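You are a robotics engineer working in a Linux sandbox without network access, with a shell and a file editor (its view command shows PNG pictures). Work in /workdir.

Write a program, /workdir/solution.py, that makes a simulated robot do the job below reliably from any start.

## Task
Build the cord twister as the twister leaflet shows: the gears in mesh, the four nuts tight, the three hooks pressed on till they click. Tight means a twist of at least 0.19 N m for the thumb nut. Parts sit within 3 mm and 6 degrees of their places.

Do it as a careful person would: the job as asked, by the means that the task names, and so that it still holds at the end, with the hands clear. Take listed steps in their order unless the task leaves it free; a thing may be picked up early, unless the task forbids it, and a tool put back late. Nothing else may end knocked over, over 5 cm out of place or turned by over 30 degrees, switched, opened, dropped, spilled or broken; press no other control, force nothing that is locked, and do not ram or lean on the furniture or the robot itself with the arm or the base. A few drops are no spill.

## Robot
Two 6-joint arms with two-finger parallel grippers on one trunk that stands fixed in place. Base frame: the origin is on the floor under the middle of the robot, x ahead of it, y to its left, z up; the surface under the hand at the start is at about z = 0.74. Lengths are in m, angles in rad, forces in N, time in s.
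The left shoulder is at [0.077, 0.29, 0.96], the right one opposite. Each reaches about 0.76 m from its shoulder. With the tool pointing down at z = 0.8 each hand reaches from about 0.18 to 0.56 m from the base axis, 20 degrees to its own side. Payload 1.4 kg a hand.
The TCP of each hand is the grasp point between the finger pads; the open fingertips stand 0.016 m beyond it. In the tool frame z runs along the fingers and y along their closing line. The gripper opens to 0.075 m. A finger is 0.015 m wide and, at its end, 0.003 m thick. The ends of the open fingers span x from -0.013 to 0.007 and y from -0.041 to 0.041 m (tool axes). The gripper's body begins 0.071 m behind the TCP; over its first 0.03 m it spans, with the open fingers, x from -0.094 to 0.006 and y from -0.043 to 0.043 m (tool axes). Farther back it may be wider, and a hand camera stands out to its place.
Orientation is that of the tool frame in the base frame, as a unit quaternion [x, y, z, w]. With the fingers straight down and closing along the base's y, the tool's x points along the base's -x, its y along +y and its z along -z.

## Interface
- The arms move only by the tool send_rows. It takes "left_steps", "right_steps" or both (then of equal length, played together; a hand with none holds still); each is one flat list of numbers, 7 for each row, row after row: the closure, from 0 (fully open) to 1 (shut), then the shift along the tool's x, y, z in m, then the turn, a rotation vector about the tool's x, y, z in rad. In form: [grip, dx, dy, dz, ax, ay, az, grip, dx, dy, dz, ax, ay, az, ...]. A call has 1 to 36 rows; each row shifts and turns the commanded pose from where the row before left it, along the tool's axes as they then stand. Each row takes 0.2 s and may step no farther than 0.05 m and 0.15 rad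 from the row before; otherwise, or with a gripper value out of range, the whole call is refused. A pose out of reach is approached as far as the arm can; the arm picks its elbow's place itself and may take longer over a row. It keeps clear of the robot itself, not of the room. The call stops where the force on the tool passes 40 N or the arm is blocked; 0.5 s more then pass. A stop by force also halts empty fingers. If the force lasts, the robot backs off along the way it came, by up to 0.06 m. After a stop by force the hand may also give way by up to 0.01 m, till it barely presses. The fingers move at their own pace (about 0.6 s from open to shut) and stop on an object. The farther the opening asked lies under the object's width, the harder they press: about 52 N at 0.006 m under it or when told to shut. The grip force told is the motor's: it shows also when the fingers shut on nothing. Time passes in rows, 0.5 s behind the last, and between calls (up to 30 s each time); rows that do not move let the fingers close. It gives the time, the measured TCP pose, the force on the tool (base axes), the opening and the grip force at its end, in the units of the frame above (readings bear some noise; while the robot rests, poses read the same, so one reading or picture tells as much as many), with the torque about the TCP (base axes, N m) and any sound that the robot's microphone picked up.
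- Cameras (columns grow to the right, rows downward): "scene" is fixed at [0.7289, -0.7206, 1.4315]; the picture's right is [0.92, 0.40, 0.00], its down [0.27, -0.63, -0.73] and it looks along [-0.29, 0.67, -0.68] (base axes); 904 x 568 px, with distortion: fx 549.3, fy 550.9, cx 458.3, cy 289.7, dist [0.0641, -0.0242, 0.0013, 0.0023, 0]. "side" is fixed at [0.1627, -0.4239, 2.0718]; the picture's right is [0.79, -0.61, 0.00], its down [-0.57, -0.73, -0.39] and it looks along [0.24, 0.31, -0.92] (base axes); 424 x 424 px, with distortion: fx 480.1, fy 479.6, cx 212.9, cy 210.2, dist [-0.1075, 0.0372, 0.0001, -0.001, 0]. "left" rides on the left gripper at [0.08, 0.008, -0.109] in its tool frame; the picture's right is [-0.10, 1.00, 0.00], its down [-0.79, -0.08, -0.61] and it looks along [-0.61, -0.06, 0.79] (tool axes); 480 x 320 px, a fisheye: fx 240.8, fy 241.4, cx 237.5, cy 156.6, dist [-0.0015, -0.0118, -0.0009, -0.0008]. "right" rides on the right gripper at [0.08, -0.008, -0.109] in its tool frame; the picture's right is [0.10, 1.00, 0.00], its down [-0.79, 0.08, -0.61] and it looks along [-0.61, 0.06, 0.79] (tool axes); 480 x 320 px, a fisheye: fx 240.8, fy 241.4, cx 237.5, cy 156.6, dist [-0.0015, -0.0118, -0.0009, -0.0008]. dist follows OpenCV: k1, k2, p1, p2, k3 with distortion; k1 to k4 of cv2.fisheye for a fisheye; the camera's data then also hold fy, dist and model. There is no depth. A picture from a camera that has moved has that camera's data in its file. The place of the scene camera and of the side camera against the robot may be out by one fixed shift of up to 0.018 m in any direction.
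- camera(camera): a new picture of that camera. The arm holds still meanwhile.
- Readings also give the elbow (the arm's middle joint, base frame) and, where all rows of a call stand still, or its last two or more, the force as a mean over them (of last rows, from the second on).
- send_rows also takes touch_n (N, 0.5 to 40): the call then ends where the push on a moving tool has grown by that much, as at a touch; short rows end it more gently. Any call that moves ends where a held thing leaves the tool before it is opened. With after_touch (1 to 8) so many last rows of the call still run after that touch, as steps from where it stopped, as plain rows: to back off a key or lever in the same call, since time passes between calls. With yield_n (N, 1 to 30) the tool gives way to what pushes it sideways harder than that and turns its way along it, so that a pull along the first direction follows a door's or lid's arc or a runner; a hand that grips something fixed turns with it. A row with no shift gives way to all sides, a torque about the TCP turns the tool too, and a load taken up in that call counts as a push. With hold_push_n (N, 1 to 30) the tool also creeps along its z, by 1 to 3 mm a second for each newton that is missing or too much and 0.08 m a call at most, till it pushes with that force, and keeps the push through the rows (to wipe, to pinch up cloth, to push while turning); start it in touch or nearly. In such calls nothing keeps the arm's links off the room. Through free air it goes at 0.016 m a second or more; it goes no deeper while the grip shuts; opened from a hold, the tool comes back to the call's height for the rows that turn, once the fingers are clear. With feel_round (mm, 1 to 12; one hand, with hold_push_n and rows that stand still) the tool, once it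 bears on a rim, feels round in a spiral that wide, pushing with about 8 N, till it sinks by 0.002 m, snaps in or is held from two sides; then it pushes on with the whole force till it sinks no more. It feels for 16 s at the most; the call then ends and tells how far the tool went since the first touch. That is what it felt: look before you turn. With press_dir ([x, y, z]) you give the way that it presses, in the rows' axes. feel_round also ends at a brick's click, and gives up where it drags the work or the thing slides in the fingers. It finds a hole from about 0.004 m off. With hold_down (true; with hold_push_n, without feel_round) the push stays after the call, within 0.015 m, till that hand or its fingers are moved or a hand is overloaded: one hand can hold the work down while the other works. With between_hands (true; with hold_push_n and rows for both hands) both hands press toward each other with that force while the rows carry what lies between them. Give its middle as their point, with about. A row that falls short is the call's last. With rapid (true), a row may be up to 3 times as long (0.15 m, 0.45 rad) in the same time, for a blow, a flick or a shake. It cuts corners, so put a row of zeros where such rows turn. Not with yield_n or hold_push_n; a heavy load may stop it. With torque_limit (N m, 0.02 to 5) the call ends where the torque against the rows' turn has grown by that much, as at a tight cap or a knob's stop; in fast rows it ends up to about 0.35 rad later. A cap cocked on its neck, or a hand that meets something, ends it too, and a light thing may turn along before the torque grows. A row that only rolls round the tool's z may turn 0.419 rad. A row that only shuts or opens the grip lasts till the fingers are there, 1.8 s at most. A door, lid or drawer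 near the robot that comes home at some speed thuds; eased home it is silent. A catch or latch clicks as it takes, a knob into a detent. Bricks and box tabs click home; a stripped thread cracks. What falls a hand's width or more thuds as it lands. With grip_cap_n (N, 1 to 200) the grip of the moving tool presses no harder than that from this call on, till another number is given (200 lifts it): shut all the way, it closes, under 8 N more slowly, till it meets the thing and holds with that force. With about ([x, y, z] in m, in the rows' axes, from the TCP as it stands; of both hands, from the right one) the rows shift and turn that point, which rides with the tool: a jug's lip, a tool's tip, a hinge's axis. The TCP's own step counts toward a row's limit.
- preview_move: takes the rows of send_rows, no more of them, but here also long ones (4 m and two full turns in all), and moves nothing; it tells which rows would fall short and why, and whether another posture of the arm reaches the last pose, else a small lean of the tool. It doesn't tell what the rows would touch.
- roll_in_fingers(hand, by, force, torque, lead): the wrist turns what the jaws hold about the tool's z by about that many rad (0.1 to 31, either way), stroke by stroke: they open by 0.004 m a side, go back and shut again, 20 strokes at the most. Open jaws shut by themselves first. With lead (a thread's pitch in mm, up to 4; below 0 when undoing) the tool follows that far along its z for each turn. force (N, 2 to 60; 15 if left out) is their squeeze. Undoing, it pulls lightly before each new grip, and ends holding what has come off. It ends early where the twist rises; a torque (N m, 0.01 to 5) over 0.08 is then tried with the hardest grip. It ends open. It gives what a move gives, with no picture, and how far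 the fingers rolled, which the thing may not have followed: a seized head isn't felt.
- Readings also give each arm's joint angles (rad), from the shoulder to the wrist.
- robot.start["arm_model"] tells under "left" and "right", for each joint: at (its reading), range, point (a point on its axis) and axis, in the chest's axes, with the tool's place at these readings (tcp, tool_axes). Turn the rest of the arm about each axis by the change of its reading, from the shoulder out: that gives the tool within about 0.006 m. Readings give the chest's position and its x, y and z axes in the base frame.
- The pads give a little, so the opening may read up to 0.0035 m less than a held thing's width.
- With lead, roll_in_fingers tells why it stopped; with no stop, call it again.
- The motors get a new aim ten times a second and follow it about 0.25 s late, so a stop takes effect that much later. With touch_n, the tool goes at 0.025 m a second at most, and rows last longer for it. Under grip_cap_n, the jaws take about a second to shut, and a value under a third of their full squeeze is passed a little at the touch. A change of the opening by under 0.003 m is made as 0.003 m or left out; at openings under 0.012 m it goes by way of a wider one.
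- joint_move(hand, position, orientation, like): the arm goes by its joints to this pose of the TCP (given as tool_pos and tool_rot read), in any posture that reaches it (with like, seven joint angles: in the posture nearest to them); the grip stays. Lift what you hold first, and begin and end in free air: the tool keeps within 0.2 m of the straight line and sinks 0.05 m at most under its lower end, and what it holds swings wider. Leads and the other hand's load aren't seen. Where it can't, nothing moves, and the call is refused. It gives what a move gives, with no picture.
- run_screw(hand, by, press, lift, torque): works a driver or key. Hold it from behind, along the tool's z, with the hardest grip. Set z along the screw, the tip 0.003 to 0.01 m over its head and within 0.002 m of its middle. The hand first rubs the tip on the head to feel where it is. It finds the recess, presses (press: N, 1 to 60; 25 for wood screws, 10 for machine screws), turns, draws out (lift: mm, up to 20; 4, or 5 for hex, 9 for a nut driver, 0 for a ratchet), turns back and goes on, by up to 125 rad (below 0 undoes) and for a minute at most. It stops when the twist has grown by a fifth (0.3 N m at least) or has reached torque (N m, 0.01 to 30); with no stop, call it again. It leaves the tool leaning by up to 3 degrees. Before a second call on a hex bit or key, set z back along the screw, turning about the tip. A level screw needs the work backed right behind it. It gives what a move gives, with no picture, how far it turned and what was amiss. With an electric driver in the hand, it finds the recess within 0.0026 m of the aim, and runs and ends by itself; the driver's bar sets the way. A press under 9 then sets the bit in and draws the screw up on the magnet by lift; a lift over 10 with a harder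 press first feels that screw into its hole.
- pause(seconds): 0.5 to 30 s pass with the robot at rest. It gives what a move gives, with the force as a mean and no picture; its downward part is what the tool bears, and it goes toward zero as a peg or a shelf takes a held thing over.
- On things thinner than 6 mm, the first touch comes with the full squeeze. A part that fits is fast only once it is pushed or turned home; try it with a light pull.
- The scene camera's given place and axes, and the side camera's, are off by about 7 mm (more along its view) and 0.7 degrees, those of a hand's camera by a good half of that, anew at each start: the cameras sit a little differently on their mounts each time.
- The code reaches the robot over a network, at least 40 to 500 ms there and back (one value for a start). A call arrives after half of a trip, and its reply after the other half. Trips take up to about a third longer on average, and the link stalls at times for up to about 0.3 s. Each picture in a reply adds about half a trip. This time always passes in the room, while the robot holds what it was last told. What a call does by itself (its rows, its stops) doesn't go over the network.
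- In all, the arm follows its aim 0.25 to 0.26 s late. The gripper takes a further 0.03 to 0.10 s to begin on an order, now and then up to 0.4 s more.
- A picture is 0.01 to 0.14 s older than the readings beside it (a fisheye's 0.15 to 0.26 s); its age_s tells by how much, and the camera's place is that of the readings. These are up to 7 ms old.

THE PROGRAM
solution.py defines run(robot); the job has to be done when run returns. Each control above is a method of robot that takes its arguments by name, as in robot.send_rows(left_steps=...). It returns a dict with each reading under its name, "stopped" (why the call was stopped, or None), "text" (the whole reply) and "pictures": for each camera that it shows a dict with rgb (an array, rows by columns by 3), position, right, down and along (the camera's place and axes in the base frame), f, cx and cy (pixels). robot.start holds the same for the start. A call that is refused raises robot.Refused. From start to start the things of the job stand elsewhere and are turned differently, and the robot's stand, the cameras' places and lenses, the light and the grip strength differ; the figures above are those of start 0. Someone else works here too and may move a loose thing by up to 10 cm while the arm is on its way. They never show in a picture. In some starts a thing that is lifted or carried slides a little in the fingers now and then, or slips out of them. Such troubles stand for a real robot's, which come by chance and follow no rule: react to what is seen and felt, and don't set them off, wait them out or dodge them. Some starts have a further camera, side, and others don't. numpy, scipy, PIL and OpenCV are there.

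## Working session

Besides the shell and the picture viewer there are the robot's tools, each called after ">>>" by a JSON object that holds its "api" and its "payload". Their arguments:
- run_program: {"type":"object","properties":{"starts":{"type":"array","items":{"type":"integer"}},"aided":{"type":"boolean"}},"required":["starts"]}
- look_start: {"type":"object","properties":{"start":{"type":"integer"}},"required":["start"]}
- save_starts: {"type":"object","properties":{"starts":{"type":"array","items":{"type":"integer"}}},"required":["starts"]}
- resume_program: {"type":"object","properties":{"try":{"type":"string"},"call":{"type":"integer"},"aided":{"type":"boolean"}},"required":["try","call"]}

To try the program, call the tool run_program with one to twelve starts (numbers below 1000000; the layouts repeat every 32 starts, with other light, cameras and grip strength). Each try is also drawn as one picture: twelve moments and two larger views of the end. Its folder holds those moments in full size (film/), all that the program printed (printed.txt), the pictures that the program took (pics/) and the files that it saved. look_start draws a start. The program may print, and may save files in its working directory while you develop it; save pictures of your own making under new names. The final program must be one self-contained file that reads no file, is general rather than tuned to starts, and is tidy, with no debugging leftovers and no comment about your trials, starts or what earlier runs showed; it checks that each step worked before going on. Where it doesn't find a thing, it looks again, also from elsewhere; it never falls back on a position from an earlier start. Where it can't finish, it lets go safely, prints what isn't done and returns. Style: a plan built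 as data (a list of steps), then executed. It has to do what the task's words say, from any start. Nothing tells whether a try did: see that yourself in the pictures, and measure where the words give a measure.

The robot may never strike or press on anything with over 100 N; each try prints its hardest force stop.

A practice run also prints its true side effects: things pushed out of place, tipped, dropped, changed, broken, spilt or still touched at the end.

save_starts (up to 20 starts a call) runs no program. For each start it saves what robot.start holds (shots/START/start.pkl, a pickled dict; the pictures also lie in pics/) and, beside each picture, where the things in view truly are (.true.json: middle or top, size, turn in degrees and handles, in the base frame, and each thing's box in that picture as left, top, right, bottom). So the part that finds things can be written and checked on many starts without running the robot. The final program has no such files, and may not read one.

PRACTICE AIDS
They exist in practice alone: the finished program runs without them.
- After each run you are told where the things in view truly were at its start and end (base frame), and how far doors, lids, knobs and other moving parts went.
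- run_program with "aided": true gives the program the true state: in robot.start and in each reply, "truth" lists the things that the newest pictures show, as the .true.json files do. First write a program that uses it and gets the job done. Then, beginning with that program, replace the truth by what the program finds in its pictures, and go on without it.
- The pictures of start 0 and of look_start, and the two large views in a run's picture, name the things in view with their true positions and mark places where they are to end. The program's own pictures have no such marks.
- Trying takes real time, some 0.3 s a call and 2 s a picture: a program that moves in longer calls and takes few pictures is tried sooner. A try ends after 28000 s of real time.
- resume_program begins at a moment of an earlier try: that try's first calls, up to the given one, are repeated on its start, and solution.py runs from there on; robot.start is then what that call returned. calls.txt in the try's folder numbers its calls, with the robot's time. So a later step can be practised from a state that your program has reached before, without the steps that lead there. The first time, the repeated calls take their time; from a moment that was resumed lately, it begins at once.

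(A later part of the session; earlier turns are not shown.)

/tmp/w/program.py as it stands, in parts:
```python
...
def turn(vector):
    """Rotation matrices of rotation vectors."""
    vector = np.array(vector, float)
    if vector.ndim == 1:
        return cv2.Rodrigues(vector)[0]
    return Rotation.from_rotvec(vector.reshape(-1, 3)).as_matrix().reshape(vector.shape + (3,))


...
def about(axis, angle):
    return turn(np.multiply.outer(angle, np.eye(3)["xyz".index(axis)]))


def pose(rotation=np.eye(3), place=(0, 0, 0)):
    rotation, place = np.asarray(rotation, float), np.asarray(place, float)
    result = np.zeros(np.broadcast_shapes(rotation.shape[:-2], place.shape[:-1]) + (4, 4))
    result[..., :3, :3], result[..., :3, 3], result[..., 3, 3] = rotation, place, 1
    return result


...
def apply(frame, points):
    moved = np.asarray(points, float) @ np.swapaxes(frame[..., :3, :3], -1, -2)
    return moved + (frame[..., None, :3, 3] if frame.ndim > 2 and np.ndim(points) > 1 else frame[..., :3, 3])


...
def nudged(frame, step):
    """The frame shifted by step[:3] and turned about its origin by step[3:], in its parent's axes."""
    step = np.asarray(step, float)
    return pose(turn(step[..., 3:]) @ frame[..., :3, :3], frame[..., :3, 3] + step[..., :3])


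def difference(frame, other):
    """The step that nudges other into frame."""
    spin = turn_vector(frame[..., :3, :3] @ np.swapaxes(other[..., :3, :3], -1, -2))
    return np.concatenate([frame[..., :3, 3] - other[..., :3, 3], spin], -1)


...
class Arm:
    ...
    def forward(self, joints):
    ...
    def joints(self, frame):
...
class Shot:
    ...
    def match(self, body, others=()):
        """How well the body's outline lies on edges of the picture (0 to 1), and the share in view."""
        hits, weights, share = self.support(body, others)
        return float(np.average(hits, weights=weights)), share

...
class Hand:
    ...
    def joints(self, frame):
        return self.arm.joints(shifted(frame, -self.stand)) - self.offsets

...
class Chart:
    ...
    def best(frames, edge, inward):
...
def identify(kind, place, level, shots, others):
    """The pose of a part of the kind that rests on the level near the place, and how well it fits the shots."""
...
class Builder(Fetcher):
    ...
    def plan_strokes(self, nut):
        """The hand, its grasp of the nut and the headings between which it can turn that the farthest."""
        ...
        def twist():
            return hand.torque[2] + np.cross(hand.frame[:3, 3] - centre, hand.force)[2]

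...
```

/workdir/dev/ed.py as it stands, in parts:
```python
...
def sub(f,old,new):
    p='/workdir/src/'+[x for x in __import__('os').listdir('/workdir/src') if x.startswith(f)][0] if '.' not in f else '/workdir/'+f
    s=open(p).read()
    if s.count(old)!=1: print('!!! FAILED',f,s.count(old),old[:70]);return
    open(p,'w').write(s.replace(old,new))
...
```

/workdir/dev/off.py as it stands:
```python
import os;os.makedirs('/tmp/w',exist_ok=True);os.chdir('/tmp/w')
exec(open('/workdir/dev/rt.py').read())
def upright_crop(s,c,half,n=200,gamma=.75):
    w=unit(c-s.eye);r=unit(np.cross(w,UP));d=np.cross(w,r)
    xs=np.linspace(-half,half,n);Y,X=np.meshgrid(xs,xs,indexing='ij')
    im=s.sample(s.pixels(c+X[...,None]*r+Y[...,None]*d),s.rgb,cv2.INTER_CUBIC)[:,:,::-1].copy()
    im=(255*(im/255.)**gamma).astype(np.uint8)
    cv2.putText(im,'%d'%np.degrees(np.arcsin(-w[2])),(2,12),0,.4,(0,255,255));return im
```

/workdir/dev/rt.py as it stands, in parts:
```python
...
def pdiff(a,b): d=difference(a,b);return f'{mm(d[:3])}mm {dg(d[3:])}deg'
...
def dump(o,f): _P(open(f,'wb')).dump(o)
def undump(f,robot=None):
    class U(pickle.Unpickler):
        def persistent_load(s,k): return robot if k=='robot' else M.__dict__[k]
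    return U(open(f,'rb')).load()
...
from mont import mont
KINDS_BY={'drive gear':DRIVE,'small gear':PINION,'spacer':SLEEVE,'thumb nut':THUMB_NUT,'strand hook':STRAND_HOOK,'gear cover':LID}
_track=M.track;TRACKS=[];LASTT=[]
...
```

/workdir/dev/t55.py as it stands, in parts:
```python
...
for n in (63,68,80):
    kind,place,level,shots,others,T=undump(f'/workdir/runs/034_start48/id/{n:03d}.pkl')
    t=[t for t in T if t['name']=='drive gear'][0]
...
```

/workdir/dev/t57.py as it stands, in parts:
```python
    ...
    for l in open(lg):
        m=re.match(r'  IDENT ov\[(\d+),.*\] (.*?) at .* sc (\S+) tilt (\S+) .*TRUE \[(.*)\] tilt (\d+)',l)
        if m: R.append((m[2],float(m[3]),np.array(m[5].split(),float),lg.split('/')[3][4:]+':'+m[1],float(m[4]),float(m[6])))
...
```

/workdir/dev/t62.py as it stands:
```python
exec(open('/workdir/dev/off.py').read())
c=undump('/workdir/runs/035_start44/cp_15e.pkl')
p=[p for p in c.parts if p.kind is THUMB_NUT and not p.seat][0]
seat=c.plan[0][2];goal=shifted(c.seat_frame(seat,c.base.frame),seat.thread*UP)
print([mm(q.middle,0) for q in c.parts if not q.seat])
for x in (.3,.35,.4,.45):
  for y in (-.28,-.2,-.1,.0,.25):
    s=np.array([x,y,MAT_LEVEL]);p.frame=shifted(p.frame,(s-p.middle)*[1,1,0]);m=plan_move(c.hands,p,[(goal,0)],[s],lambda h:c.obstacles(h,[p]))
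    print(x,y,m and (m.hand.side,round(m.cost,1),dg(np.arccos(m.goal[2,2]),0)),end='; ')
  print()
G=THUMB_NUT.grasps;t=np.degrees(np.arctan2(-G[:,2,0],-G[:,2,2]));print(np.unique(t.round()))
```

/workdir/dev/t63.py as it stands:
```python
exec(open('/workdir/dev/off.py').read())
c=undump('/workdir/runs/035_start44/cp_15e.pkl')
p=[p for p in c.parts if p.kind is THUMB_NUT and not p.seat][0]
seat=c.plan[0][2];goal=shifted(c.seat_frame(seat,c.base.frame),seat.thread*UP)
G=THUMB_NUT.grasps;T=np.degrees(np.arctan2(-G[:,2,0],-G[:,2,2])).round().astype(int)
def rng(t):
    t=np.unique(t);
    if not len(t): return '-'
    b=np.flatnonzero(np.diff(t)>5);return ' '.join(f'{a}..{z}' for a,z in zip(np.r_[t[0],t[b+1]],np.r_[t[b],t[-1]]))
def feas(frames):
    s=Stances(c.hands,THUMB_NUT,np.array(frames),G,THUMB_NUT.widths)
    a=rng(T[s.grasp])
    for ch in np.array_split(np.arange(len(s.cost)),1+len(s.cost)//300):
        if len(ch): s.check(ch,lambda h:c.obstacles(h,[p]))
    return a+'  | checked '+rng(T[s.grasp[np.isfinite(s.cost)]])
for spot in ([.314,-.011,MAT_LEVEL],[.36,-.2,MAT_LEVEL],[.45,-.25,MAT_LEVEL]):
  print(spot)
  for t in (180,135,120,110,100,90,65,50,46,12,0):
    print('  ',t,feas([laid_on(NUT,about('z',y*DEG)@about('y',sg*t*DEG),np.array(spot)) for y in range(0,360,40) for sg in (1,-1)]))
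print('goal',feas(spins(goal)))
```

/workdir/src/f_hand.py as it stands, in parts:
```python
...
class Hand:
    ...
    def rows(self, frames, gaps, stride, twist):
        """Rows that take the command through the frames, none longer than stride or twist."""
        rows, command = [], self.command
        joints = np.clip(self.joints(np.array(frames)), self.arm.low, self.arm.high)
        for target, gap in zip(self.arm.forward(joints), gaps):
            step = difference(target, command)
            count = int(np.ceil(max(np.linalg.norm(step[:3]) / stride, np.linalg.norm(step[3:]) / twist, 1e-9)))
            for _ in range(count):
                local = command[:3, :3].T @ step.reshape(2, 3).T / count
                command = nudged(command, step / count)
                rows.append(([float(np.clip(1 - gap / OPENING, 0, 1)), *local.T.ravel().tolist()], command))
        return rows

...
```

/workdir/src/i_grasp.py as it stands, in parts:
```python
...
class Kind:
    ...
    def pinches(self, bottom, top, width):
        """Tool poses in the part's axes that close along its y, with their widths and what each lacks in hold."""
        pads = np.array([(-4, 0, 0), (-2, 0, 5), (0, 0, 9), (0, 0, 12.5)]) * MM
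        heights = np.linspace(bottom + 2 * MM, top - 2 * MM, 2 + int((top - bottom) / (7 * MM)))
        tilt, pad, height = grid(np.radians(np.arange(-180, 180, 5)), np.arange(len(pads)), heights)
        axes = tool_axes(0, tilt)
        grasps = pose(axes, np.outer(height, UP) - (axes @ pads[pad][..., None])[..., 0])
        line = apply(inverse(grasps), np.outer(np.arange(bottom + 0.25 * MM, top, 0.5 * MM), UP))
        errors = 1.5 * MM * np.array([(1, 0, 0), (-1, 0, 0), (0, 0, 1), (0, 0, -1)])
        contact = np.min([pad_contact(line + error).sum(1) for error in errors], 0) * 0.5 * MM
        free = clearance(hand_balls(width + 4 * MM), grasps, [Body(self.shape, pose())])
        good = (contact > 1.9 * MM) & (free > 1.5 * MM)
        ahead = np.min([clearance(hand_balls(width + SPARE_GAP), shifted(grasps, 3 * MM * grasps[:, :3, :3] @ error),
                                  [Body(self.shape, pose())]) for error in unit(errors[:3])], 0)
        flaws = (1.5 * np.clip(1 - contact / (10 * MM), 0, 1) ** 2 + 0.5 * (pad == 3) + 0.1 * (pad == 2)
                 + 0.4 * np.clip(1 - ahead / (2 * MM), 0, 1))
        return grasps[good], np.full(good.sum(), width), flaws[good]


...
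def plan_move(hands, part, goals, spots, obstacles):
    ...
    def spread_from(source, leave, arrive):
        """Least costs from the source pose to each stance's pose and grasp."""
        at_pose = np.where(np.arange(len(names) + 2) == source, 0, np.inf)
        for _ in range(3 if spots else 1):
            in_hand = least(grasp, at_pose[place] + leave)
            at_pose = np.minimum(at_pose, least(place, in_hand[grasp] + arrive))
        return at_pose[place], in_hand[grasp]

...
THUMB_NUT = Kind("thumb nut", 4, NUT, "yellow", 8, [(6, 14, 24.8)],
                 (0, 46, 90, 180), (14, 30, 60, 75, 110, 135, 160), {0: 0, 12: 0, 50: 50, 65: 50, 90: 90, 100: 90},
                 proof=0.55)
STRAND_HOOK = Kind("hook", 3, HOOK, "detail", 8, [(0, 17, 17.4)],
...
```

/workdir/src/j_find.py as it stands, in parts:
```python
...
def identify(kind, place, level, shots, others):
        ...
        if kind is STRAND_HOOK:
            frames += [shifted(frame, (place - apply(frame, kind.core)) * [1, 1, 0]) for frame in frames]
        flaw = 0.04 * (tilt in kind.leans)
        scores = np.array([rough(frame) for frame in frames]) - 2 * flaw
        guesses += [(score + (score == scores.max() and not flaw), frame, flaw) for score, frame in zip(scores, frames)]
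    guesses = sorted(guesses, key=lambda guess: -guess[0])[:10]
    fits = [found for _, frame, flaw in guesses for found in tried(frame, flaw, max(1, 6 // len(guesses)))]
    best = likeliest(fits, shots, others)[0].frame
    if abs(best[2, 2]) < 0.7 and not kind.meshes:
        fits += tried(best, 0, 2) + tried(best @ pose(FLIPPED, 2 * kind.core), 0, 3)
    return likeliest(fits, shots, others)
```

```bash
cd /workdir && cat > dev/t64.py <<'EOF'
# cache identify results for hooks
exec(open('/workdir/dev/off.py').read())
import sys,re
k=int(sys.argv[1]);out=[]
for lg in sorted(glob.glob('/workdir/runs/03[345]_*/log.txt'))[k::2]:
    R=[]
    for l in open(lg):
        m=re.match(r'  IDENT ov\[(\d+),.*\] (.*?) at .* sc (\S+) tilt (\S+) .*TRUE \[(.*)\] tilt (\d+)',l)
        if m: R.append((m[2],float(m[3]),np.array(m[5].split(),float),int(m[1])))
    if not R: continue
    off=np.median([r[2] for r in R if r[1]>.55],0)
    for kn,sc,d,n in R:
        if kn!='hook': continue
        f=lg.replace('log.txt',f'id/{n:03d}.pkl')
        try: kind,place,level,shots,others,T=undump(f)
        except Exception as e: print(f,e);continue
        b,s=identify(kind,place,level,shots,others)
        H=[np.array(t['centre'])-off*1e-3 for t in T if t['name']=='strand hook']
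        dist=min([np.linalg.norm(h-b.middle) for h in H]+[1]);near=min([np.linalg.norm(h-place) for h in H]+[1])
        out.append((f,b.frame,s,dist,near));pickle.dump(out,open(f'/tmp/hooks_{k}.pkl','wb'))
print('done',len(out))
EOF
(for k in 0 1; do OMP_NUM_THREADS=1 OPENBLAS_NUM_THREADS=1 python dev/t64.py $k > /tmp/t64_$k.txt 2>&1 & done) ; awk '/== checkpoint 16 /{p=1} p' runs/035_start40/log.txt | sed 's/  */ /g' | cut -c1-210 | grep -v track | sed -n 1,16p;  grep -n -B8 -A3 '!!! tighten' runs/035_start40/log.txt | sed 's/  */ /g' | cut -c1-210; grep -n -B14 -A3 '!!! tighten' runs/035_start49/log.txt | sed 's/  */ /g' | cut -c1-210
```

```text
== checkpoint 16 call 896 tighten nut 4 real 1805 cpu 115 MB 545
 STROKES left tilt 10 at [-1.6 0. 18.9] 35.0..-85.0 0.5s
#897 t=1463.3 send_rows r 16 p=[ 279.8 -422.9 978.7] F=[0.7, -0.9, 0.2] T=[-0.03, 0.01, -0.01] w=34.3 g=0.1 
#898 t=1467.3 send_rows l 16 p=[484.7 58.7 862.4] F=[-0.9, -0.4, 0.6] T=[-0.02, -0.01, -0.04] w=39.2 g=0.0 
#899 camera left
 SIGHT [ 0.3 -0.4 1. ]mm [-0.1 -0.3 0.1]deg [0.3 0.1 0.3]
#900 t=1469.3 send_rows l 4 p=[483.4 58.7 839.3] F=[0.8, -1.0, 0.6] T=[-0.04, 0.0, -0.03] w=39.2 g=0.0 
#901 t=1472.4 send_rows l 8 {'grip_cap_n': 30, 'rapid': True} p=[482.8 58.1 837.5] F=[-2.1, 0.6, 0.4] T=[0.01, 0.02, 0.0] w=22.7 g=25.9 
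#902 t=1475.6 send_rows l 12 {'torque_limit': 0.2, 'rapid': True} p=[483.2 61.4 837.4] F=[1.4, -1.3, 1.2] T=[0.12, -0.03, 0.0] w=22.7 g=25.9 
#903 t=1480.6 send_rows l 13 {'grip_cap_n': 30, 'rapid': True} p=[483.1 58.4 838.7] F=[-4.3, 2.4, -0.1] T=[-0.15, -0.14, 0.04] w=23.8 g=25.6 
#904 t=1483.8 send_rows l 12 {'torque_limit': 0.2, 'rapid': True} p=[483.3 61.4 838.3] F=[-1.8, 1.0, -0.1] T=[-0.01, -0.19, 0.0] w=23.8 g=31.8 
#905 t=1488.0 send_rows l 13 {'grip_cap_n': 30, 'rapid': True} p=[483.1 58.5 837.3] F=[-2.3, 1.4, 0.0] T=[-0.06, -0.06, -0.02] w=23.8 g=26.0 
#906 t=1491.1 send_rows l 12 {'torque_limit': 0.2, 'rapid': True} p=[483.3 61.4 837.4] F=[3.9, -1.2, 1.9] T=[0.02, 0.09, -0.01] w=23.8 g=31.8 
#907 t=1495.4 send_rows l 13 {'grip_cap_n': 30, 'rapid': True} p=[483.7 58.6 837.9] F=[6.0, -2.2, -1.0] T=[0.08, 0.14, 0.02] w=22.7 g=26.7 
#908 t=1498.5 send_rows l 12 {'torque_limit': 0.2, 'rapid': True} p=[483.8 61.7 837.2] F=[0.7, -2.6, 0.2] T=[0.02, -0.04, 0.05] w=22.7 g=26.5 
#909 t=1502.7 send_rows l 13 {'grip_cap_n': 30, 'rapid': True} p=[484.8 60. 839.1] F=[-2.8, 1.5, 0.6] T=[-0.14, -0.11, 0.02] w=23.8 g=26.6 
1349-#930 t=1580.9 send_rows l 12 {'torque_limit': 0.2, 'rapid': True} p=[485. 57.2 838.6] F=[-4.5, -2.1, 0.5] T=[0.03, -0.2, 0.05] w=22.4 g=31.1 
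1350-#931 t=1585.3 send_rows l 13 {'grip_cap_n': 30, 'rapid': True} p=[488.6 64.4 839. ] F=[-3.4, 0.6, -0.3] T=[0.02, -0.01, 0.02] w=22.7 g=27.1 
1351-#932 t=1588.5 send_rows l 12 {'torque_limit': 0.2, 'rapid': True} p=[485.5 57.2 839.3] F=[-3.1, -1.2, -0.6] T=[-0.04, -0.23, 0.07] w=22.4 g=31.7 
1352-#933 t=1592.7 send_rows l 13 {'grip_cap_n': 30, 'rapid': True} p=[488. 63.6 838.7] F=[-2.6, -0.1, 0.4] T=[-0.16, -0.11, -0.03] w=23.8 g=26.3 
1353-#934 t=1595.8 send_rows l 12 {'torque_limit': 0.2, 'rapid': True} p=[484.7 56.4 838.7] F=[-2.1, -3.5, -0.7] T=[-0.02, -0.04, 0.02] w=22.4 g=25.4 
1354-#935 t=1600.2 send_rows l 13 {'grip_cap_n': 30, 'rapid': True} p=[489.1 64.9 838.1] F=[-4.1, 2.1, 0.1] T=[-0.04, -0.04, 0.0] w=22.4 g=27.2 
1355-#936 t=1603.4 send_rows l 12 {'torque_limit': 0.2, 'rapid': True} p=[485.2 57.3 838.3] F=[-3.0, -3.0, -0.9] T=[-0.08, -0.16, 0.05] w=22.4 g=27.0 
1356-#937 t=1608.5 send_rows l 13 {'grip_cap_n': 30, 'rapid': True} p=[499. 67.8 839.9] F=[0.8, -0.2, -0.6] T=[0.03, -0.04, 0.02] w=0.0 g=0.1 stopped in row 13 (left hand): the held thing left the tool; the com
1357:!!! tighten nut 4: the left hand was stopped: stopped in row 13 (left hand): the held thing left the tool; the commanded pose is now the measured one
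1358-#938 t=1609.6 send_rows l 1 {'grip_cap_n': 200} p=[497.2 68.2 838.9] F=[0.8, 0.2, -0.1] T=[0.02, -0.02, -0.04] w=14.0 g=0.0 
1359-#939 t=1617.6 send_rows l 36 p=[485.2 63.4 863.4] F=[2.0, -1.1, 1.4] T=[0.0, -0.03, 0.02] w=14.0 g=0.1 
1360-#940 t=1620.4 send_rows l 10 p=[481.2 62.3 868.6] F=[1.6, -0.1, 0.0] T=[-0.03, 0.02, 0.02] w=14.0 g=0.0 
877-#628 t=1077.7 send_rows l 11 {'torque_limit': 0.2, 'rapid': True} p=[595.7 80. 839.2] F=[-1.1, 2.3, 0.4] T=[0.01, 0.05, 0.02] w=22.2 g=25.5 
878-#629 t=1081.7 send_rows l 12 {'grip_cap_n': 30, 'rapid': True} p=[589.5 66.3 843. ] F=[-0.8, 0.7, -1.5] T=[0.03, -0.01, -0.01] w=23.5 g=28.2 
879-#630 t=1084.5 send_rows l 11 {'torque_limit': 0.2, 'rapid': True} p=[596.4 78.9 837.6] F=[-1.7, 1.1, -0.3] T=[0.05, -0.09, 0.03] w=23.5 g=27.3 
880-#631 t=1088.2 send_rows l 12 {'grip_cap_n': 30, 'rapid': True} p=[587.4 66.1 843.7] F=[1.4, -2.1, 1.0] T=[-0.06, 0.0, 0.0] w=22.2 g=27.7 
881-#632 t=1091.0 send_rows l 11 {'torque_limit': 0.2, 'rapid': True} p=[594.7 81.3 837.3] F=[-4.3, 4.6, 0.1] T=[-0.02, -0.1, 0.05] w=22.2 g=27.5 
882-#633 t=1095.2 send_rows l 12 {'grip_cap_n': 30, 'rapid': True} p=[587.9 66.2 843.7] F=[-3.9, 3.5, -0.4] T=[-0.08, -0.08, 0.01] w=22.2 g=27.3 
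883-#634 t=1098.0 send_rows l 11 {'torque_limit': 0.2, 'rapid': True} p=[595.3 80.8 838.2] F=[-1.5, 3.3, -0.2] T=[-0.03, -0.02, 0.03] w=22.0 g=26.9 
884-#635 t=1102.0 send_rows l 12 {'grip_cap_n': 30, 'rapid': True} p=[587.5 66.4 844.6] F=[0.3, -1.3, 2.6] T=[-0.03, 0.01, 0.02] w=22.2 g=27.4 
885-#636 t=1104.8 send_rows l 11 {'torque_limit': 0.2, 'rapid': True} p=[595.4 81.1 838.9] F=[-1.1, 3.3, 1.3] T=[-0.01, 0.04, 0.02] w=22.2 g=26.7 
886-#637 t=1108.8 send_rows l 12 {'grip_cap_n': 30, 'rapid': True} p=[587.9 66. 844.9] F=[0.9, -2.2, 1.6] T=[-0.03, 0.05, 0.03] w=22.0 g=27.7 
887-#638 t=1111.6 send_rows l 11 {'torque_limit': 0.2, 'rapid': True} p=[595.3 80.5 839.4] F=[-1.4, 3.4, 0.6] T=[0.03, 0.0, 0.03] w=22.0 g=26.9 
888-#639 t=1115.8 send_rows l 12 {'grip_cap_n': 30, 'rapid': True} p=[587. 65.6 844.8] F=[0.3, -1.8, 1.2] T=[-0.02, 0.03, 0.03] w=22.2 g=26.5 
889-#640 t=1118.6 send_rows l 11 {'torque_limit': 0.2, 'rapid': True} p=[594.9 81.2 838.6] F=[0.0, 3.4, 1.5] T=[0.02, 0.04, 0.06] w=22.2 g=26.2 
890-#641 t=1123.2 send_rows l 12 {'grip_cap_n': 30, 'rapid': True} p=[583.6 62.6 846.9] F=[-2.8, -3.1, 5.4] T=[0.02, -0.01, -0.01] w=0.0 g=19.4 
891:!!! tighten nut 1: the fingers closed to 0 mm on the nut
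892-#642 t=1124.2 send_rows l 1 {'grip_cap_n': 200} p=[584.8 61.7 846.9] F=[-2.0, -1.0, 3.1] T=[0.07, 0.0, -0.02] w=14.0 g=0.0 
893-#643 t=1126.2 send_rows l 7 p=[586.9 65. 873.2] F=[-0.3, 0.1, -0.3] T=[0.01, -0.01, -0.01] w=14.0 g=0.0 
894-#644 t=1128.9 send_rows l 10 p=[610.2 109.1 869.1] F=[-1.2, -0.8, -0.6] T=[0.02, 0.0, -0.04] w=14.0 g=0.1 
```

```bash
cd /workdir && cat dev/tg.py; for s in 36 40 48 49 52 57 58 61 63; do python dev/tg.py 035_start$s | cut -c1-330; done
```

```text
import re,sys
L=open(f'/workdir/runs/{sys.argv[1]}/log.txt').read().split('\n')
on=False;out=[]
for l in L:
    if l.startswith('== checkpoint'):
        if on: print(' '.join(out))
        on='tighten' in l and (len(sys.argv)<3 or l.split()[2] in sys.argv[2:]);out=[l[14:45]+':']
    elif on:
        m=re.match(r"#(\d+) t=(\S+) send_rows (\w) (\d+) (\{.*\})? ?p=\[(.*)\] F=\[(.*)\] T=\[(.*)\] w=(\S+) g=(\S+) ?(.*)",l)
        if m:
            o=m[5] or '';T=m[8].split(', ')[2];w=m[9]
            if 'torque' in o:
                if 'stopped' in m[11]: out.append(f'[STOP r{m[11].split()[3]} {T} w{w}]')
                elif abs(float(T))>.14: out.append(f'[{T}]')
                else: out.append('.')
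            elif "45" in o: out.append(f'G{w}:')
            elif not o and m[4]=='3': out.append(f'{T[1:] if T[0]=="0" else T}/{w[1:]}')
            elif "30" in o and abs(float(w)-23.2)>1: out.append(f'g{w}')
        elif l.startswith(('!!!','  STROKES','  GAUGE')): out.append('\n   '+re.sub(' +',' ',l)[:110]+'\n   ')
16 call 737 tighten nut 4 real : 
    STROKES left tilt 25 at [-3.8 0. 18.2] 35.0..-85.0 0.4s
    . . . . . . . . . . . . . . . . . . [STOP r5 0.03 w0.0] G23.4: .07/3.4 .14/3.0 .12/3.0 .25/3.0 .39/3.4 .36/3.4 
    GAUGE ov165 thumb nut True h -0.9 sc 0.61/ 0.47 TRUE [-2. -2. 0.] tilt 0 yaw 86.0
   
16 call 896 tighten nut 4 real : 
    STROKES left tilt 10 at [-1.6 0. 18.9] 35.0..-85.0 0.5s
    . . . . . . . . . . . . . . . . . . g0.0 
   !!! tighten nut 4: the left hand was stopped: stopped in row 13 (left hand): the held thing left the tool; the
    
    STROKES left tilt 10 at [-1.6 0. 18.9] 35.0..-85.0 0.5s
    .0/8.8 [STOP r7 -0.24 w22.0] G23.8: .12/3.8 .02/3.4 -0.09/2.7 .07/2.0 .25/2.0 .38/2.0 .43/2.0 
    GAUGE ov162 thumb nut True h -1.8 sc 0.58/ 0.33 TRUE [-4. -0. 0.] tilt 0 yaw -106.0
   
16 call 614 tighten nut 4 real : 
    STROKES left tilt 0 at [-0. 0. 19.] 35.0..-85.0 0.9s
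    . . . . . . . . . . . . . . . . . . [STOP r9 -0.31 w22.4] G22.4: .21/2.3 .37/2.4 .37/2.4 
    GAUGE ov124 thumb nut True h -2.1 sc 0.55/ 0.35 TRUE [10. -2. 0.] tilt 0 yaw -131.0
   
13 call 594 tighten nut 1 real : 
    STROKES left tilt 45 at [-6.4 0. 18.4] 30.0..-75.0 0.3s
    .01/9.0 . . . . . . . . . . . . . . . . . . . g22.0 . . g0.0 
   !!! tighten nut 1: the fingers closed to 0 mm on the nut
    
    GAUGE ov131 thumb nut True h -1.2 sc 0.64/ 0.50 TRUE [-12. 7. 1.] tilt 0 yaw -136.0
    
    STROKES left tilt 45 at [-6.4 0. 18.4] 30.0..-75.0 0.3s
    [STOP r7 -0.07 w22.2] G23.8: .13/3.8 .09/3.8 .08/3.5 -0.01/3.0 -0.05/2.5 .18/2.0 .22/2.2 .3/2.2 .39/2.2 
    GAUGE ov132 thumb nut True h -0.3 sc 0.65/ 0.52 TRUE [-12. 7. 0.] tilt 0 yaw 147.0
   
16 call 733 tighten nut 4 real : 
    STROKES left tilt 15 at [-2.3 0. 18.7] 25.0..-95.0 0.6s
    . . . . . . . . . . . . . . . . . . [STOP r4 -0.06 w22.4] G23.6: .18/3.6 .22/3.6 .35/3.6 .39/3.6 
    GAUGE ov134 thumb nut True h -0.8 sc 0.69/ 0.51 TRUE [-4. -3. 0.] tilt 0 yaw 90.0
   
13 call 583 tighten nut 1 real : 
    STROKES left tilt 35 at [-5.2 0. 19.4] 35.0..-75.0 0.3s
    .01/9.2 . . . . . . . . . . . . . . . . . . . [STOP r10 -0.07 w22.4] G23.8: .12/3.8 .07/3.5 -0.02/2.7 .05/2.1 .14/2.1 .26/2.1 .32/2.1 .36/2.1 
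    GAUGE ov130 thumb nut True h -0.9 sc 0.73/ 0.41 TRUE [-3. -2. 0.] tilt 0 yaw -114.0
   
16 call 891 tighten nut 4 real : 
    STROKES left tilt 40 at [-5.8 0. 18.9] 30.0..-80.0 0.4s
    . . . . . . . . . . . . . . . . . . . . [STOP r3 -0.09 w22.3] G23.7: .1/3.7 .19/3.7 .28/3.7 .2/3.8 .16/3.7 .1/3.5 -0.06/2.8 -0.01/2.3 .15/2.1 .28/2.4 .36/2.5 
    GAUGE ov151 thumb nut True h -0.6 sc 0.72/ 0.47 TRUE [ 8. -1. 0.] tilt 0 yaw 97.0
   
13 call 594 tighten nut 1 real : 
    STROKES left tilt 20 at [-3.1 0. 18.5] 40.0..-80.0 0.3s
    . . . . . . . . . . . . . . . . . . [STOP r11 -0.11 w23.9] G23.2: .44/3.2 .44/3.7 
    GAUGE ov132 thumb nut True h -0.6 sc 0.78/ 0.36 TRUE [-7. 0. 0.] tilt 0 yaw -18.0
   
13 call 583 tighten nut 1 real : 
    STROKES left tilt 40 at [-5.8 0. 18.9] 35.0..-70.0 0.3s
    . . . . . . . . . . . . . . . . . . g22.1 . . . [STOP r3 -0.07 w22.4] G23.7: .09/3.7 .07/3.4 .09/3.0 .01/2.4 .18/2.1 .25/2.1 .29/2.1 .37/2.1 
    GAUGE ov111 thumb nut True h -0.8 sc 0.77/ 0.38 TRUE [-9. -5. 0.] tilt 0 yaw 157.0
   
```

```bash
cd /workdir && cat > dev/tg2.py <<'EOF'
import re,sys
for r in sys.argv[1:]:
    L=open(f'/workdir/runs/{r}/log.txt').read().split('\n');on=False;A=[];B=[]
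    for l in L:
        if l.startswith('== checkpoint'): on='tighten' in l
        m=on and re.match(r"#(\d+) t=(\S+) send_rows (\w) (\d+) (\{.*\}) p=\[(.*)\] F=\[(.*)\] T=\[(.*)\] w=(\S+) g=(\S+) ?(.*)",l)
        if m and 'rapid' in m[5]: (B if 'torque' in m[5] else A).append(([float(x) for x in m[6].split()],[float(x) for x in m[7].split(',')],m[9]))
    for S in (A,B): print(r[9:],' '.join('%.0f,%.0f,%.0f(%.0f,%.0f)'%(*[a-b for a,b in zip(p,S[0][0])],f[0],f[1]) for p,f,w in S[:22]))
EOF
python dev/tg2.py 035_start{40,49,48,52,61} 034_start{32,46} | cut -c1-330; sed -n '/^#937/p' runs/035_start40/log.txt | cut -c150-; ls runs/035_start40; sed -n 925,938p runs/035_start40/calls.txt | cut -c1-300
```

```text
40 0,0,0(-2,1) 0,0,1(-4,2) 0,0,-0(-2,1) 1,0,0(6,-2) 2,2,2(-3,2) 2,2,1(-2,1) 2,2,-0(-5,2) 3,3,0(-2,1) 3,2,0(-2,1) 3,2,1(-3,1) 4,4,2(2,-2) 4,4,1(-2,1) 5,4,2(4,-2) 5,4,2(4,-3) 6,5,2(4,-2) 6,6,2(-3,1) 5,6,1(-3,-0) 6,7,1(-4,2) 16,10,2(1,-0) 0,2,2(3,-2) 0,2,4(1,-1)
40 0,0,0(1,-1) 0,0,1(-2,1) 0,0,0(4,-1) 1,0,-0(1,-3) 1,-1,1(-3,-0) 1,-1,1(0,-2) 1,-1,-0(-1,-1) 1,-1,0(-2,-2) 1,-2,1(-4,-0) 2,-2,1(-2,-1) 1,-2,2(-3,-1) 2,-4,1(1,-4) 2,-4,2(-2,-1) 2,-2,1(0,-4) 2,-4,1(-4,-2) 2,-4,2(-3,-1) 2,-5,1(-2,-4) 2,-4,1(-3,-3) 1,-2,1(-3,2)
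49 0,0,0(-1,1) -0,0,2(-0,0) -1,0,1(1,-2) -1,0,1(0,-2) -1,-0,1(-1,1) -1,-0,0(2,-1) -2,0,1(-4,2) -1,0,2(1,-2) -2,-0,2(1,-0) -2,-1,2(1,0) -3,-1,1(-1,0) -3,-1,2(2,-2) -3,-1,2(-2,0) -4,-1,1(4,-4) -4,-0,3(-0,-2) -4,-2,1(-1,1) -6,-2,1(1,-2) -6,-2,1(-4,4) -6,-2,2(0,-1) -6,-2,2(1,-2) -7,-2,2(0,-2) -10,-5,4(-3,-3)
49 0,0,0(-2,0) 0,-0,1(-2,1) -1,-0,1(-1,0) 0,0,1(1,0) -1,-1,2(2,0) -0,0,0(-1,-0) -1,0,2(-2,2) -1,-1,2(-1,1) -1,-0,2(-1,1) -1,-0,1(-1,2) -2,1,1(-2,1) -2,0,2(-1,-0) -2,1,2(-2,2) -2,2,1(-2,2) -3,3,2(-1,2) -2,2,1(-2,1) -4,4,1(-4,5) -3,4,2(-2,3) -3,4,2(-1,3) -3,3,3(-1,3) -4,4,2(0,3) -2,-2,-3(0,0)
48 0,0,0(1,-0) 0,-0,1(2,-1) -0,0,0(-2,0) 0,0,-0(-1,1) -0,-0,-0(0,-1) -0,-0,0(0,-0) 0,0,1(0,-1) -0,-0,1(-0,-1) -1,-0,-0(-1,1) -0,-0,1(1,-0) -0,-0,-0(-3,1) -1,-0,1(-1,-0) -1,-1,2(1,-0) -1,-0,1(-1,-0) -1,-1,2(1,-1) -1,-1,1(1,-1) -0,-1,1(1,0) -1,-1,1(-3,1) -1,-1,1(-1,-1) -2,-1,0(-2,1)
48 0,0,0(-2,2) -0,-0,0(1,-1) -0,-0,0(1,-0) 0,0,-0(1,-1) 0,-0,-0(1,-1) -0,0,-0(-1,1) 0,-1,0(-1,0) 0,0,0(2,-1) 0,0,-0(1,0) 0,-2,1(2,-2) -0,-0,-0(3,-1) -0,0,1(2,-0) -0,0,1(0,0) -0,-0,1(3,-1) 0,-3,2(2,-1) -0,0,0(2,-0) 0,-0,1(0,-0) -1,0,1(-1,1) 2,-1,1(-3,3)
52 0,0,0(-1,2) 0,-0,0(-3,3) -1,-1,0(2,0) -1,-1,-1(-0,1) 0,-0,0(-3,2) -1,-0,-0(3,-2) -1,-1,-0(-2,2) -0,-1,2(-2,2) -1,-1,-1(1,-2) -0,-0,-0(3,-2) -1,-1,-0(-2,2) -1,-1,0(-2,2) -2,-1,0(2,-1) -2,-1,-2(-2,2) -2,-1,1(2,-0) -1,-1,-0(-3,3) -2,-1,-1(1,-1) -2,-1,-0(0,0) -2,-1,1(-3,1) -1,-0,1(3,-2)
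52 0,0,0(-3,2) -0,-0,0(-3,1) -0,0,0(-2,2) 0,0,-1(-3,2) 0,0,0(-3,1) -0,1,-1(-0,1) 0,1,0(-3,1) 0,0,2(0,-0) 0,1,-0(-3,2) -0,0,-0(-1,1) -0,0,0(-4,3) -0,1,1(-3,2) -1,1,1(-3,2) -0,1,-1(-2,1) -1,-0,1(1,-0) -1,1,-0(-3,2) -0,1,-0(-3,2) -0,1,-0(-3,2) -4,-1,1(-2,2)
61 0,0,0(-0,0) -0,-1,1(-2,1) 0,0,0(-3,1) 0,0,-0(2,-1) -0,-0,-0(-5,3) 0,1,0(-3,2) 1,1,1(-2,2) 1,1,-0(1,-0) 1,0,0(-3,1) 1,0,-0(-2,2) 1,0,-0(-0,1) 0,0,1(2,-0) 0,0,-0(-1,0) 1,0,-0(-3,2) 1,1,-0(2,-0) 1,1,-0(2,0) 1,1,-1(-4,2) 1,1,-0(3,-1) 1,-0,-1(-3,1) 1,0,3(3,-2)
61 0,0,0(-2,1) 0,1,1(-3,1) 0,0,1(-3,1) 1,-2,-0(-3,0) -0,-0,0(-1,-0) 0,-0,1(-2,1) 1,0,1(-2,-1) 0,-1,-0(-3,0) 1,-0,0(-1,-0) 1,-1,0(-2,0) 1,0,0(4,-2) 0,-0,0(-3,-0) 0,-1,-0(-3,1) 1,-0,-0(-1,0) 2,-2,-0(-2,-0) 1,-0,-0(-0,-0) 0,-1,-1(-2,0) 1,-1,-0(-1,1) 0,-1,-0(2,-1)
32 0,0,0(-0,1) 1,1,0(2,-1) 0,1,-2(-1,4) 1,0,-1(1,-1) 0,0,-1(1,-1) -1,-1,-2(-2,4) 1,0,-1(4,-4) 0,-1,-1(1,-2) -0,-1,-2(3,-2) 1,1,-4(2,-1) 0,-0,-3(-0,1) 0,-0,-4(-2,2) 0,-0,-3(2,-2) -0,-1,-4(-2,3) -0,-1,-3(2,-3) -0,-1,-4(-3,4) 1,1,-4(1,-1) 0,0,-4(-4,4) 1,0,-4(-2,1) 0,0,-4(1,-1) 1,-0,-4(1,-2) 1,-1,-4(-3,2)
32 0,0,0(-4,0) 0,-0,0(1,-0) -0,2,-2(2,-1) 0,0,-1(-1,0) 0,0,-1(-2,-0) 0,0,-2(-1,0) 0,0,-1(1,0) 0,-0,-2(-1,-0) 0,0,-2(-2,0) -0,0,-3(-2,1) -0,-0,-3(-2,-1) 0,0,-3(-2,-0) 0,-0,-3(-3,1) 0,-0,-4(-5,1) 0,-1,-4(-2,0) 0,-1,-4(-1,-1) 0,-1,-3(4,-1) 0,-1,-4(-4,0) 1,-2,-4(-2,-0) 1,-2,-4(1,0) 0,-3,-4(-1,1) 1,-2,-4(-3,0)
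46 0,0,0(-3,1) 0,-0,-1(0,-1) 1,1,0(0,-1) 1,0,-2(-3,2) 0,0,-2(-1,1) 1,1,-1(-4,2) 1,1,-2(-1,-0) 1,1,-1(2,-1) 1,0,-1(4,-2) 1,1,-3(-4,2) 1,1,-4(0,-0) 1,1,-2(-3,1) 1,1,-4(5,-2) 1,1,-3(0,-1) 1,1,-4(-1,2) -0,0,-3(-2,2) 1,1,-3(4,-2) 0,0,-5(5,-2) 0,0,-6(0,0) 1,1,-6(1,-1) 1,1,-5(-2,2) 0,-117,10(-2,-1)
46 0,0,0(2,-1) -1,2,-0(0,-0) 0,0,1(-0,-1) 0,1,-1(-3,-1) -1,2,-1(1,-1) -1,1,-1(-2,-0) -0,1,-2(-2,-1) -0,1,-1(-3,-1) -0,1,-1(-3,-1) 0,1,-2(-2,-1) -1,2,-4(-1,-1) -0,1,-2(1,-1) 0,1,-4(-1,-2) -0,1,-3(-2,-1) 0,0,-3(-1,-2) -1,2,-3(-2,0) -0,1,-3(-3,-1) -1,2,-5(-2,-1) -0,2,-5(0,-1) 0,-2,-6(1,0) -8,-112,8(-5,-3) -7,-111,6(-4,-3)
 row 13 (left hand): the held thing left the tool; the commanded pose is now the measured one
calls.txt
cc
cp_0.pkl
cp_1.pkl
cp_10.pkl
cp_11.pkl
cp_12.pkl
cp_13.pkl
cp_14.pkl
cp_15.pkl
cp_16.pkl
cp_17.pkl
cp_18.pkl
cp_2.pkl
cp_3.pkl
cp_4.pkl
cp_5.pkl
cp_6.pkl
cp_7.pkl
cp_8.pkl
cp_9.pkl
film
film.png
id
ins
log.txt
ov
pics
printed.txt
program.py
solution.py
925 1562.7 s send_rows
926 1565.9 s send_rows
927 1570.1 s send_rows
928 1573.3 s send_rows
929 1577.7 s send_rows
930 1580.9 s send_rows
931 1585.3 s send_rows
932 1588.5 s send_rows
933 1592.7 s send_rows
934 1595.8 s send_rows
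935 1600.2 s send_rows
936 1603.4 s send_rows
937 1608.5 s send_rows
938 1609.6 s send_rows
```

```bash
cd /workdir && cat > dev/t65.py <<'EOF'
exec(open('/workdir/dev/off.py').read())
import sys
for run,k in (('40',16),('49',13),('52',16),('48',16)):
    c=undump(f'/workdir/runs/035_start{run}/cp_{k}.pkl');seat=c.plan[0][2]
    nut=next(p for p in c.parts if p.seat is seat);hand,grasp,first,last=c.plan_strokes(nut)
    centre=apply(c.base.frame,seat.place+STROKE_LIFT*UP)
    def tools(start,end):
        yaws=np.linspace(start,end,2+int(abs(end-start)/STROKE_STEP))[1:]
        return list(pose(about("z",yaws),centre)@grasp)
    fr=tools(first,last)+tools(last,first)
    hand.command=hand.arm.forward(hand.joints(tools(first,first)[0]))
    rows=np.array([r for r,_ in hand.rows(fr,[0]*len(fr),.045,.3)])[:,1:]
    if run=='40': print(rows[:3])
    for name,f in dict(exact=lambda r:r,r3=lambda r:r.round(3),r4=lambda r:r.round(4),r5=lambda r:r.round(5)).items():
      for order in (0,1,2):
        T=hand.command.copy()
        for _ in range(17):
            for r in f(rows):
                R=turn(r[3:]);T=T@pose(R,[r[:3],R@r[:3],turn(r[3:]/2)@r[:3]][order])
        if order==0 or name=='exact': print(run,name,order,pdiff(T,hand.command))
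EOF
python dev/t65.py
```

```text
[[ 0.0001  0.0004 -0.      0.0363  0.0006  0.2065]
 [ 0.0001  0.0004 -0.      0.0363  0.0006  0.2064]
 [ 0.0001  0.0004 -0.      0.0362  0.0006  0.2064]]
40 exact 0 [0. 0. 0.]mm [-0. -0. -0.]deg
40 exact 1 [24.   0.3 -0.8]mm [-0. -0. -0.]deg
40 exact 2 [12.1  0.2 -0.4]mm [-0. -0. -0.]deg
40 r3 0 [0. 0. 0.]mm [ 0.  0. -0.]deg
40 r4 0 [2.7 7.1 2. ]mm [ 0.  0. -0.]deg
40 r5 0 [-0.2  0.3  0.3]mm [0. 0. 0.]deg
49 exact 0 [ 0. -0.  0.]mm [ 0. -0.  0.]deg
49 exact 1 [ 49.  -31.3  -2. ]mm [ 0. -0.  0.]deg
49 exact 2 [ 24.6 -15.7  -1. ]mm [ 0. -0.  0.]deg
49 r3 0 [-0.9 10.9  0.5]mm [-0. -0.  0.]deg
49 r4 0 [-5.3 -0.6  2.6]mm [0. 0. 0.]deg
49 r5 0 [-0.3  0.  -0.5]mm [0. 0. 0.]deg
52 exact 0 [ 0. -0.  0.]mm [-0.  0.  0.]deg
52 exact 1 [  7.5 -38.2   1.4]mm [-0.  0.  0.]deg
52 exact 2 [  3.8 -19.2   0.7]mm [-0.  0.  0.]deg
52 r3 0 [-66.3 -92.   10.7]mm [0. 0. 0.]deg
52 r4 0 [-1.6 -1.2  0.9]mm [ 0.  0. -0.]deg
52 r5 0 [ 0.2 -0.2 -0.1]mm [-0. -0.  0.]deg
48 exact 0 [0. 0. 0.]mm [-0. -0. -0.]deg
48 exact 1 [-18.   15.8  -1.9]mm [-0. -0. -0.]deg
48 exact 2 [-9.1  7.9 -0.9]mm [-0. -0. -0.]deg
48 r3 0 [0.1 0.  0. ]mm [ 0.  0. -0.]deg
48 r4 0 [-0.6 -1.6 -0. ]mm [ 0. -0.  0.]deg
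48 r5 0 [-0.1 -0.3  0.3]mm [0. 0. 0.]deg
```

```bash
cd /workdir && mkdir -p bak/07 && cp src/*.py bak/07/ && cat dev/ed.py && cat > /tmp/e1.py <<'EOF'
exec(open('/workdir/dev/ed.py').read())
sub('f','''            for _ in range(count):
                local = command[:3, :3].T @ step.reshape(2, 3).T / count
                command = nudged(command, step / count)
                rows.append(([float(np.clip(1 - gap / OPENING, 0, 1)), *local.T.ravel().tolist()], command))''',
'''            for left in range(count, 0, -1):
                shift, spin = np.round(difference(target, command).reshape(2, 3) @ command[:3, :3] / left, 4).tolist()
                command = command @ pose(turn(spin), shift)
                rows.append(([float(np.clip(1 - gap / OPENING, 0, 1)), *shift, *spin], command))''')
sub('f','''        """Rows that take the command through the frames, none longer than stride or twist."""''',
'''        """Rows that take the command through the frames, none longer than stride or twist. The robot reads 4 decimals."""''')
sub('j','''    if abs(best[2, 2]) < 0.7 and not kind.meshes:''','''    if not kind.meshes:''')
sub('i','''        pads = np.array([(-4, 0, 0), (-2, 0, 5), (0, 0, 9), (0, 0, 12.5)]) * MM
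''','''        pads = np.array([(-4, 0, 0), (-2, 0, 5), (0, 0, 9), (0, 0, 12.5), (-4, 0, 12.5), (3, 0, 12.5)]) * MM
''')
sub('i','''        flaws = (1.5 * np.clip(1 - contact / (10 * MM), 0, 1) ** 2 + 0.5 * (pad == 3) + 0.1 * (pad == 2)
''','''        flaws = (1.5 * np.clip(1 - contact / (10 * MM), 0, 1) ** 2 + np.array([0, 0, 0.1, 0.5, 1.2, 1.2])[pad]
''')
sub('i','''(14, 30, 60, 75, 110, 135, 160), {0: 0, 12: 0, 50: 50, 65: 50, 90: 90, 100: 90},
                 proof=0.55)''','''(14, 30, 60, 75, 110, 135, 160),
                 {0: 0, 12: 0, 50: 50, 65: 50, 90: 90, 100: 90, 180: 180}, proof=0.55)''')
sub('i','range(3 if spots else 1)','range(4 if spots else 1)')
EOF
python /tmp/e1.py && python dev/t63.py && python dev/t62.py | head -5; cat /tmp/t64_*.txt
```

```text
import sys
def sub(f,old,new):
    p='/workdir/src/'+[x for x in __import__('os').listdir('/workdir/src') if x.startswith(f)][0] if '.' not in f else '/workdir/'+f
    s=open(p).read()
    if s.count(old)!=1: print('!!! FAILED',f,s.count(old),old[:70]);return
    open(p,'w').write(s.replace(old,new))
def cut(f,start,end,new):
    p='/workdir/src/'+[x for x in __import__('os').listdir('/workdir/src') if x.startswith(f)][0] if '.' not in f else '/workdir/'+f
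    s=open(p).read()
    if s.count(start)!=1: print('!!! FAILED',f,s.count(start),start[:70]);return
    i=s.index(start);j=s.index(end,i+1) if end else len(s)
    open(p,'w').write(s[:i]+new+s[j:])
[0.314, -0.011, 0.748]
   180 -180..-125 155..175  | checked -180..-130 155..175
   135 -180..-80 95..175  | checked -180..-80 95..175
   120 -160..-65 80..175  | checked -160..-65 80..175
   110 -150..-55 70..165  | checked -150..-55 70..165
   100 -140..-45 60..155  | checked -140..-45 60..155
   90 -130..-35 50..145  | checked -130..-35 50..145
   65 -105..-10 25..120  | checked -105..-10 25..120
   50 -90..105  | checked -90..105
   46 -90..100  | checked -85..100
   12 -55..70  | checked -55..65
   0 -40..55  | checked -40..55
[0.36, -0.2, 0.748]
   180 -180..-125 155..175  | checked -180..-125 155..175
   135 -180..-80 95..175  | checked -180..-80 95..175
   120 -160..-65 80..175  | checked -160..-65 80..175
   110 -150..-55 70..165  | checked -150..-55 70..165
   100 -140..-45 60..155  | checked -140..-45 60..155
   90 -130..-35 50..145  | checked -130..-35 50..145
   65 -105..-10 25..120  | checked -105..-10 25..120
   50 -90..105  | checked -90..105
   46 -90..100  | checked -90..100
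   12 -55..70  | checked -55..70
   0 -40..55  | checked -40..55
[0.45, -0.25, 0.748]
   180 -180..-125 155..175  | checked -180..-170 -160..-125
   135 -180..-80 95..175  | checked -180..-170 -150..-80 95..95 120..175
   120 -160..-65 80..175  | checked -140..-65 80..80 105..175
   110 -150..-55 70..165  | checked -130..-55 70..70 95..165
   100 -140..-45 60..155  | checked -120..-45 60..65 90..155
   90 -130..-35 50..145  | checked -110..-35 50..55 80..145
   65 -105..-10 25..120  | checked -80..-10 25..25 55..120
   50 -90..105  | checked -65..10 40..105
   46 -90..100  | checked -65..10 35..100
   12 -55..70  | checked -30..70
   0 -40..55  | checked -15..55
goal -40..80  | checked -40..80
[array([466., 240., 757.]), array([355., 318., 756.]), array([345., 262., 756.]), array([351.,  84., 755.])]
0.3 -0.28 ('right', np.float64(7.1), np.float64(100.0)); 0.3 -0.2 ('right', np.float64(7.1), np.float64(100.0)); 0.3 -0.1 ('right', np.float64(7.1), np.float64(100.0)); 0.3 0.0 ('left', np.float64(7.1), np.float64(100.0)); 0.3 0.25 ('left', np.float64(8.8), np.float64(100.0)); 
0.35 -0.28 ('right', np.float64(7.1), np.float64(100.0)); 0.35 -0.2 ('right', np.float64(7.1), np.float64(100.0)); 0.35 -0.1 ('right', np.float64(7.1), np.float64(100.0)); 0.35 0.0 ('left', np.float64(7.7), np.float64(100.0)); 0.35 0.25 None; 
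0.4 -0.28 ('right', np.float64(7.1), np.float64(100.0)); 0.4 -0.2 ('right', np.float64(7.1), np.float64(100.0)); 0.4 -0.1 ('right', np.float64(7.1), np.float64(100.0)); 0.4 0.0 None; 0.4 0.25 ('left', np.float64(10.0), np.float64(100.0)); 
0.45 -0.28 ('right', np.float64(7.3), np.float64(100.0)); 0.45 -0.2 None; 0.45 -0.1 ('right', np.float64(10.2), np.float64(100.0)); 0.45 0.0 None; 0.45 0.25 ('left', np.float64(11.5), np.float64(100.0)); 
```

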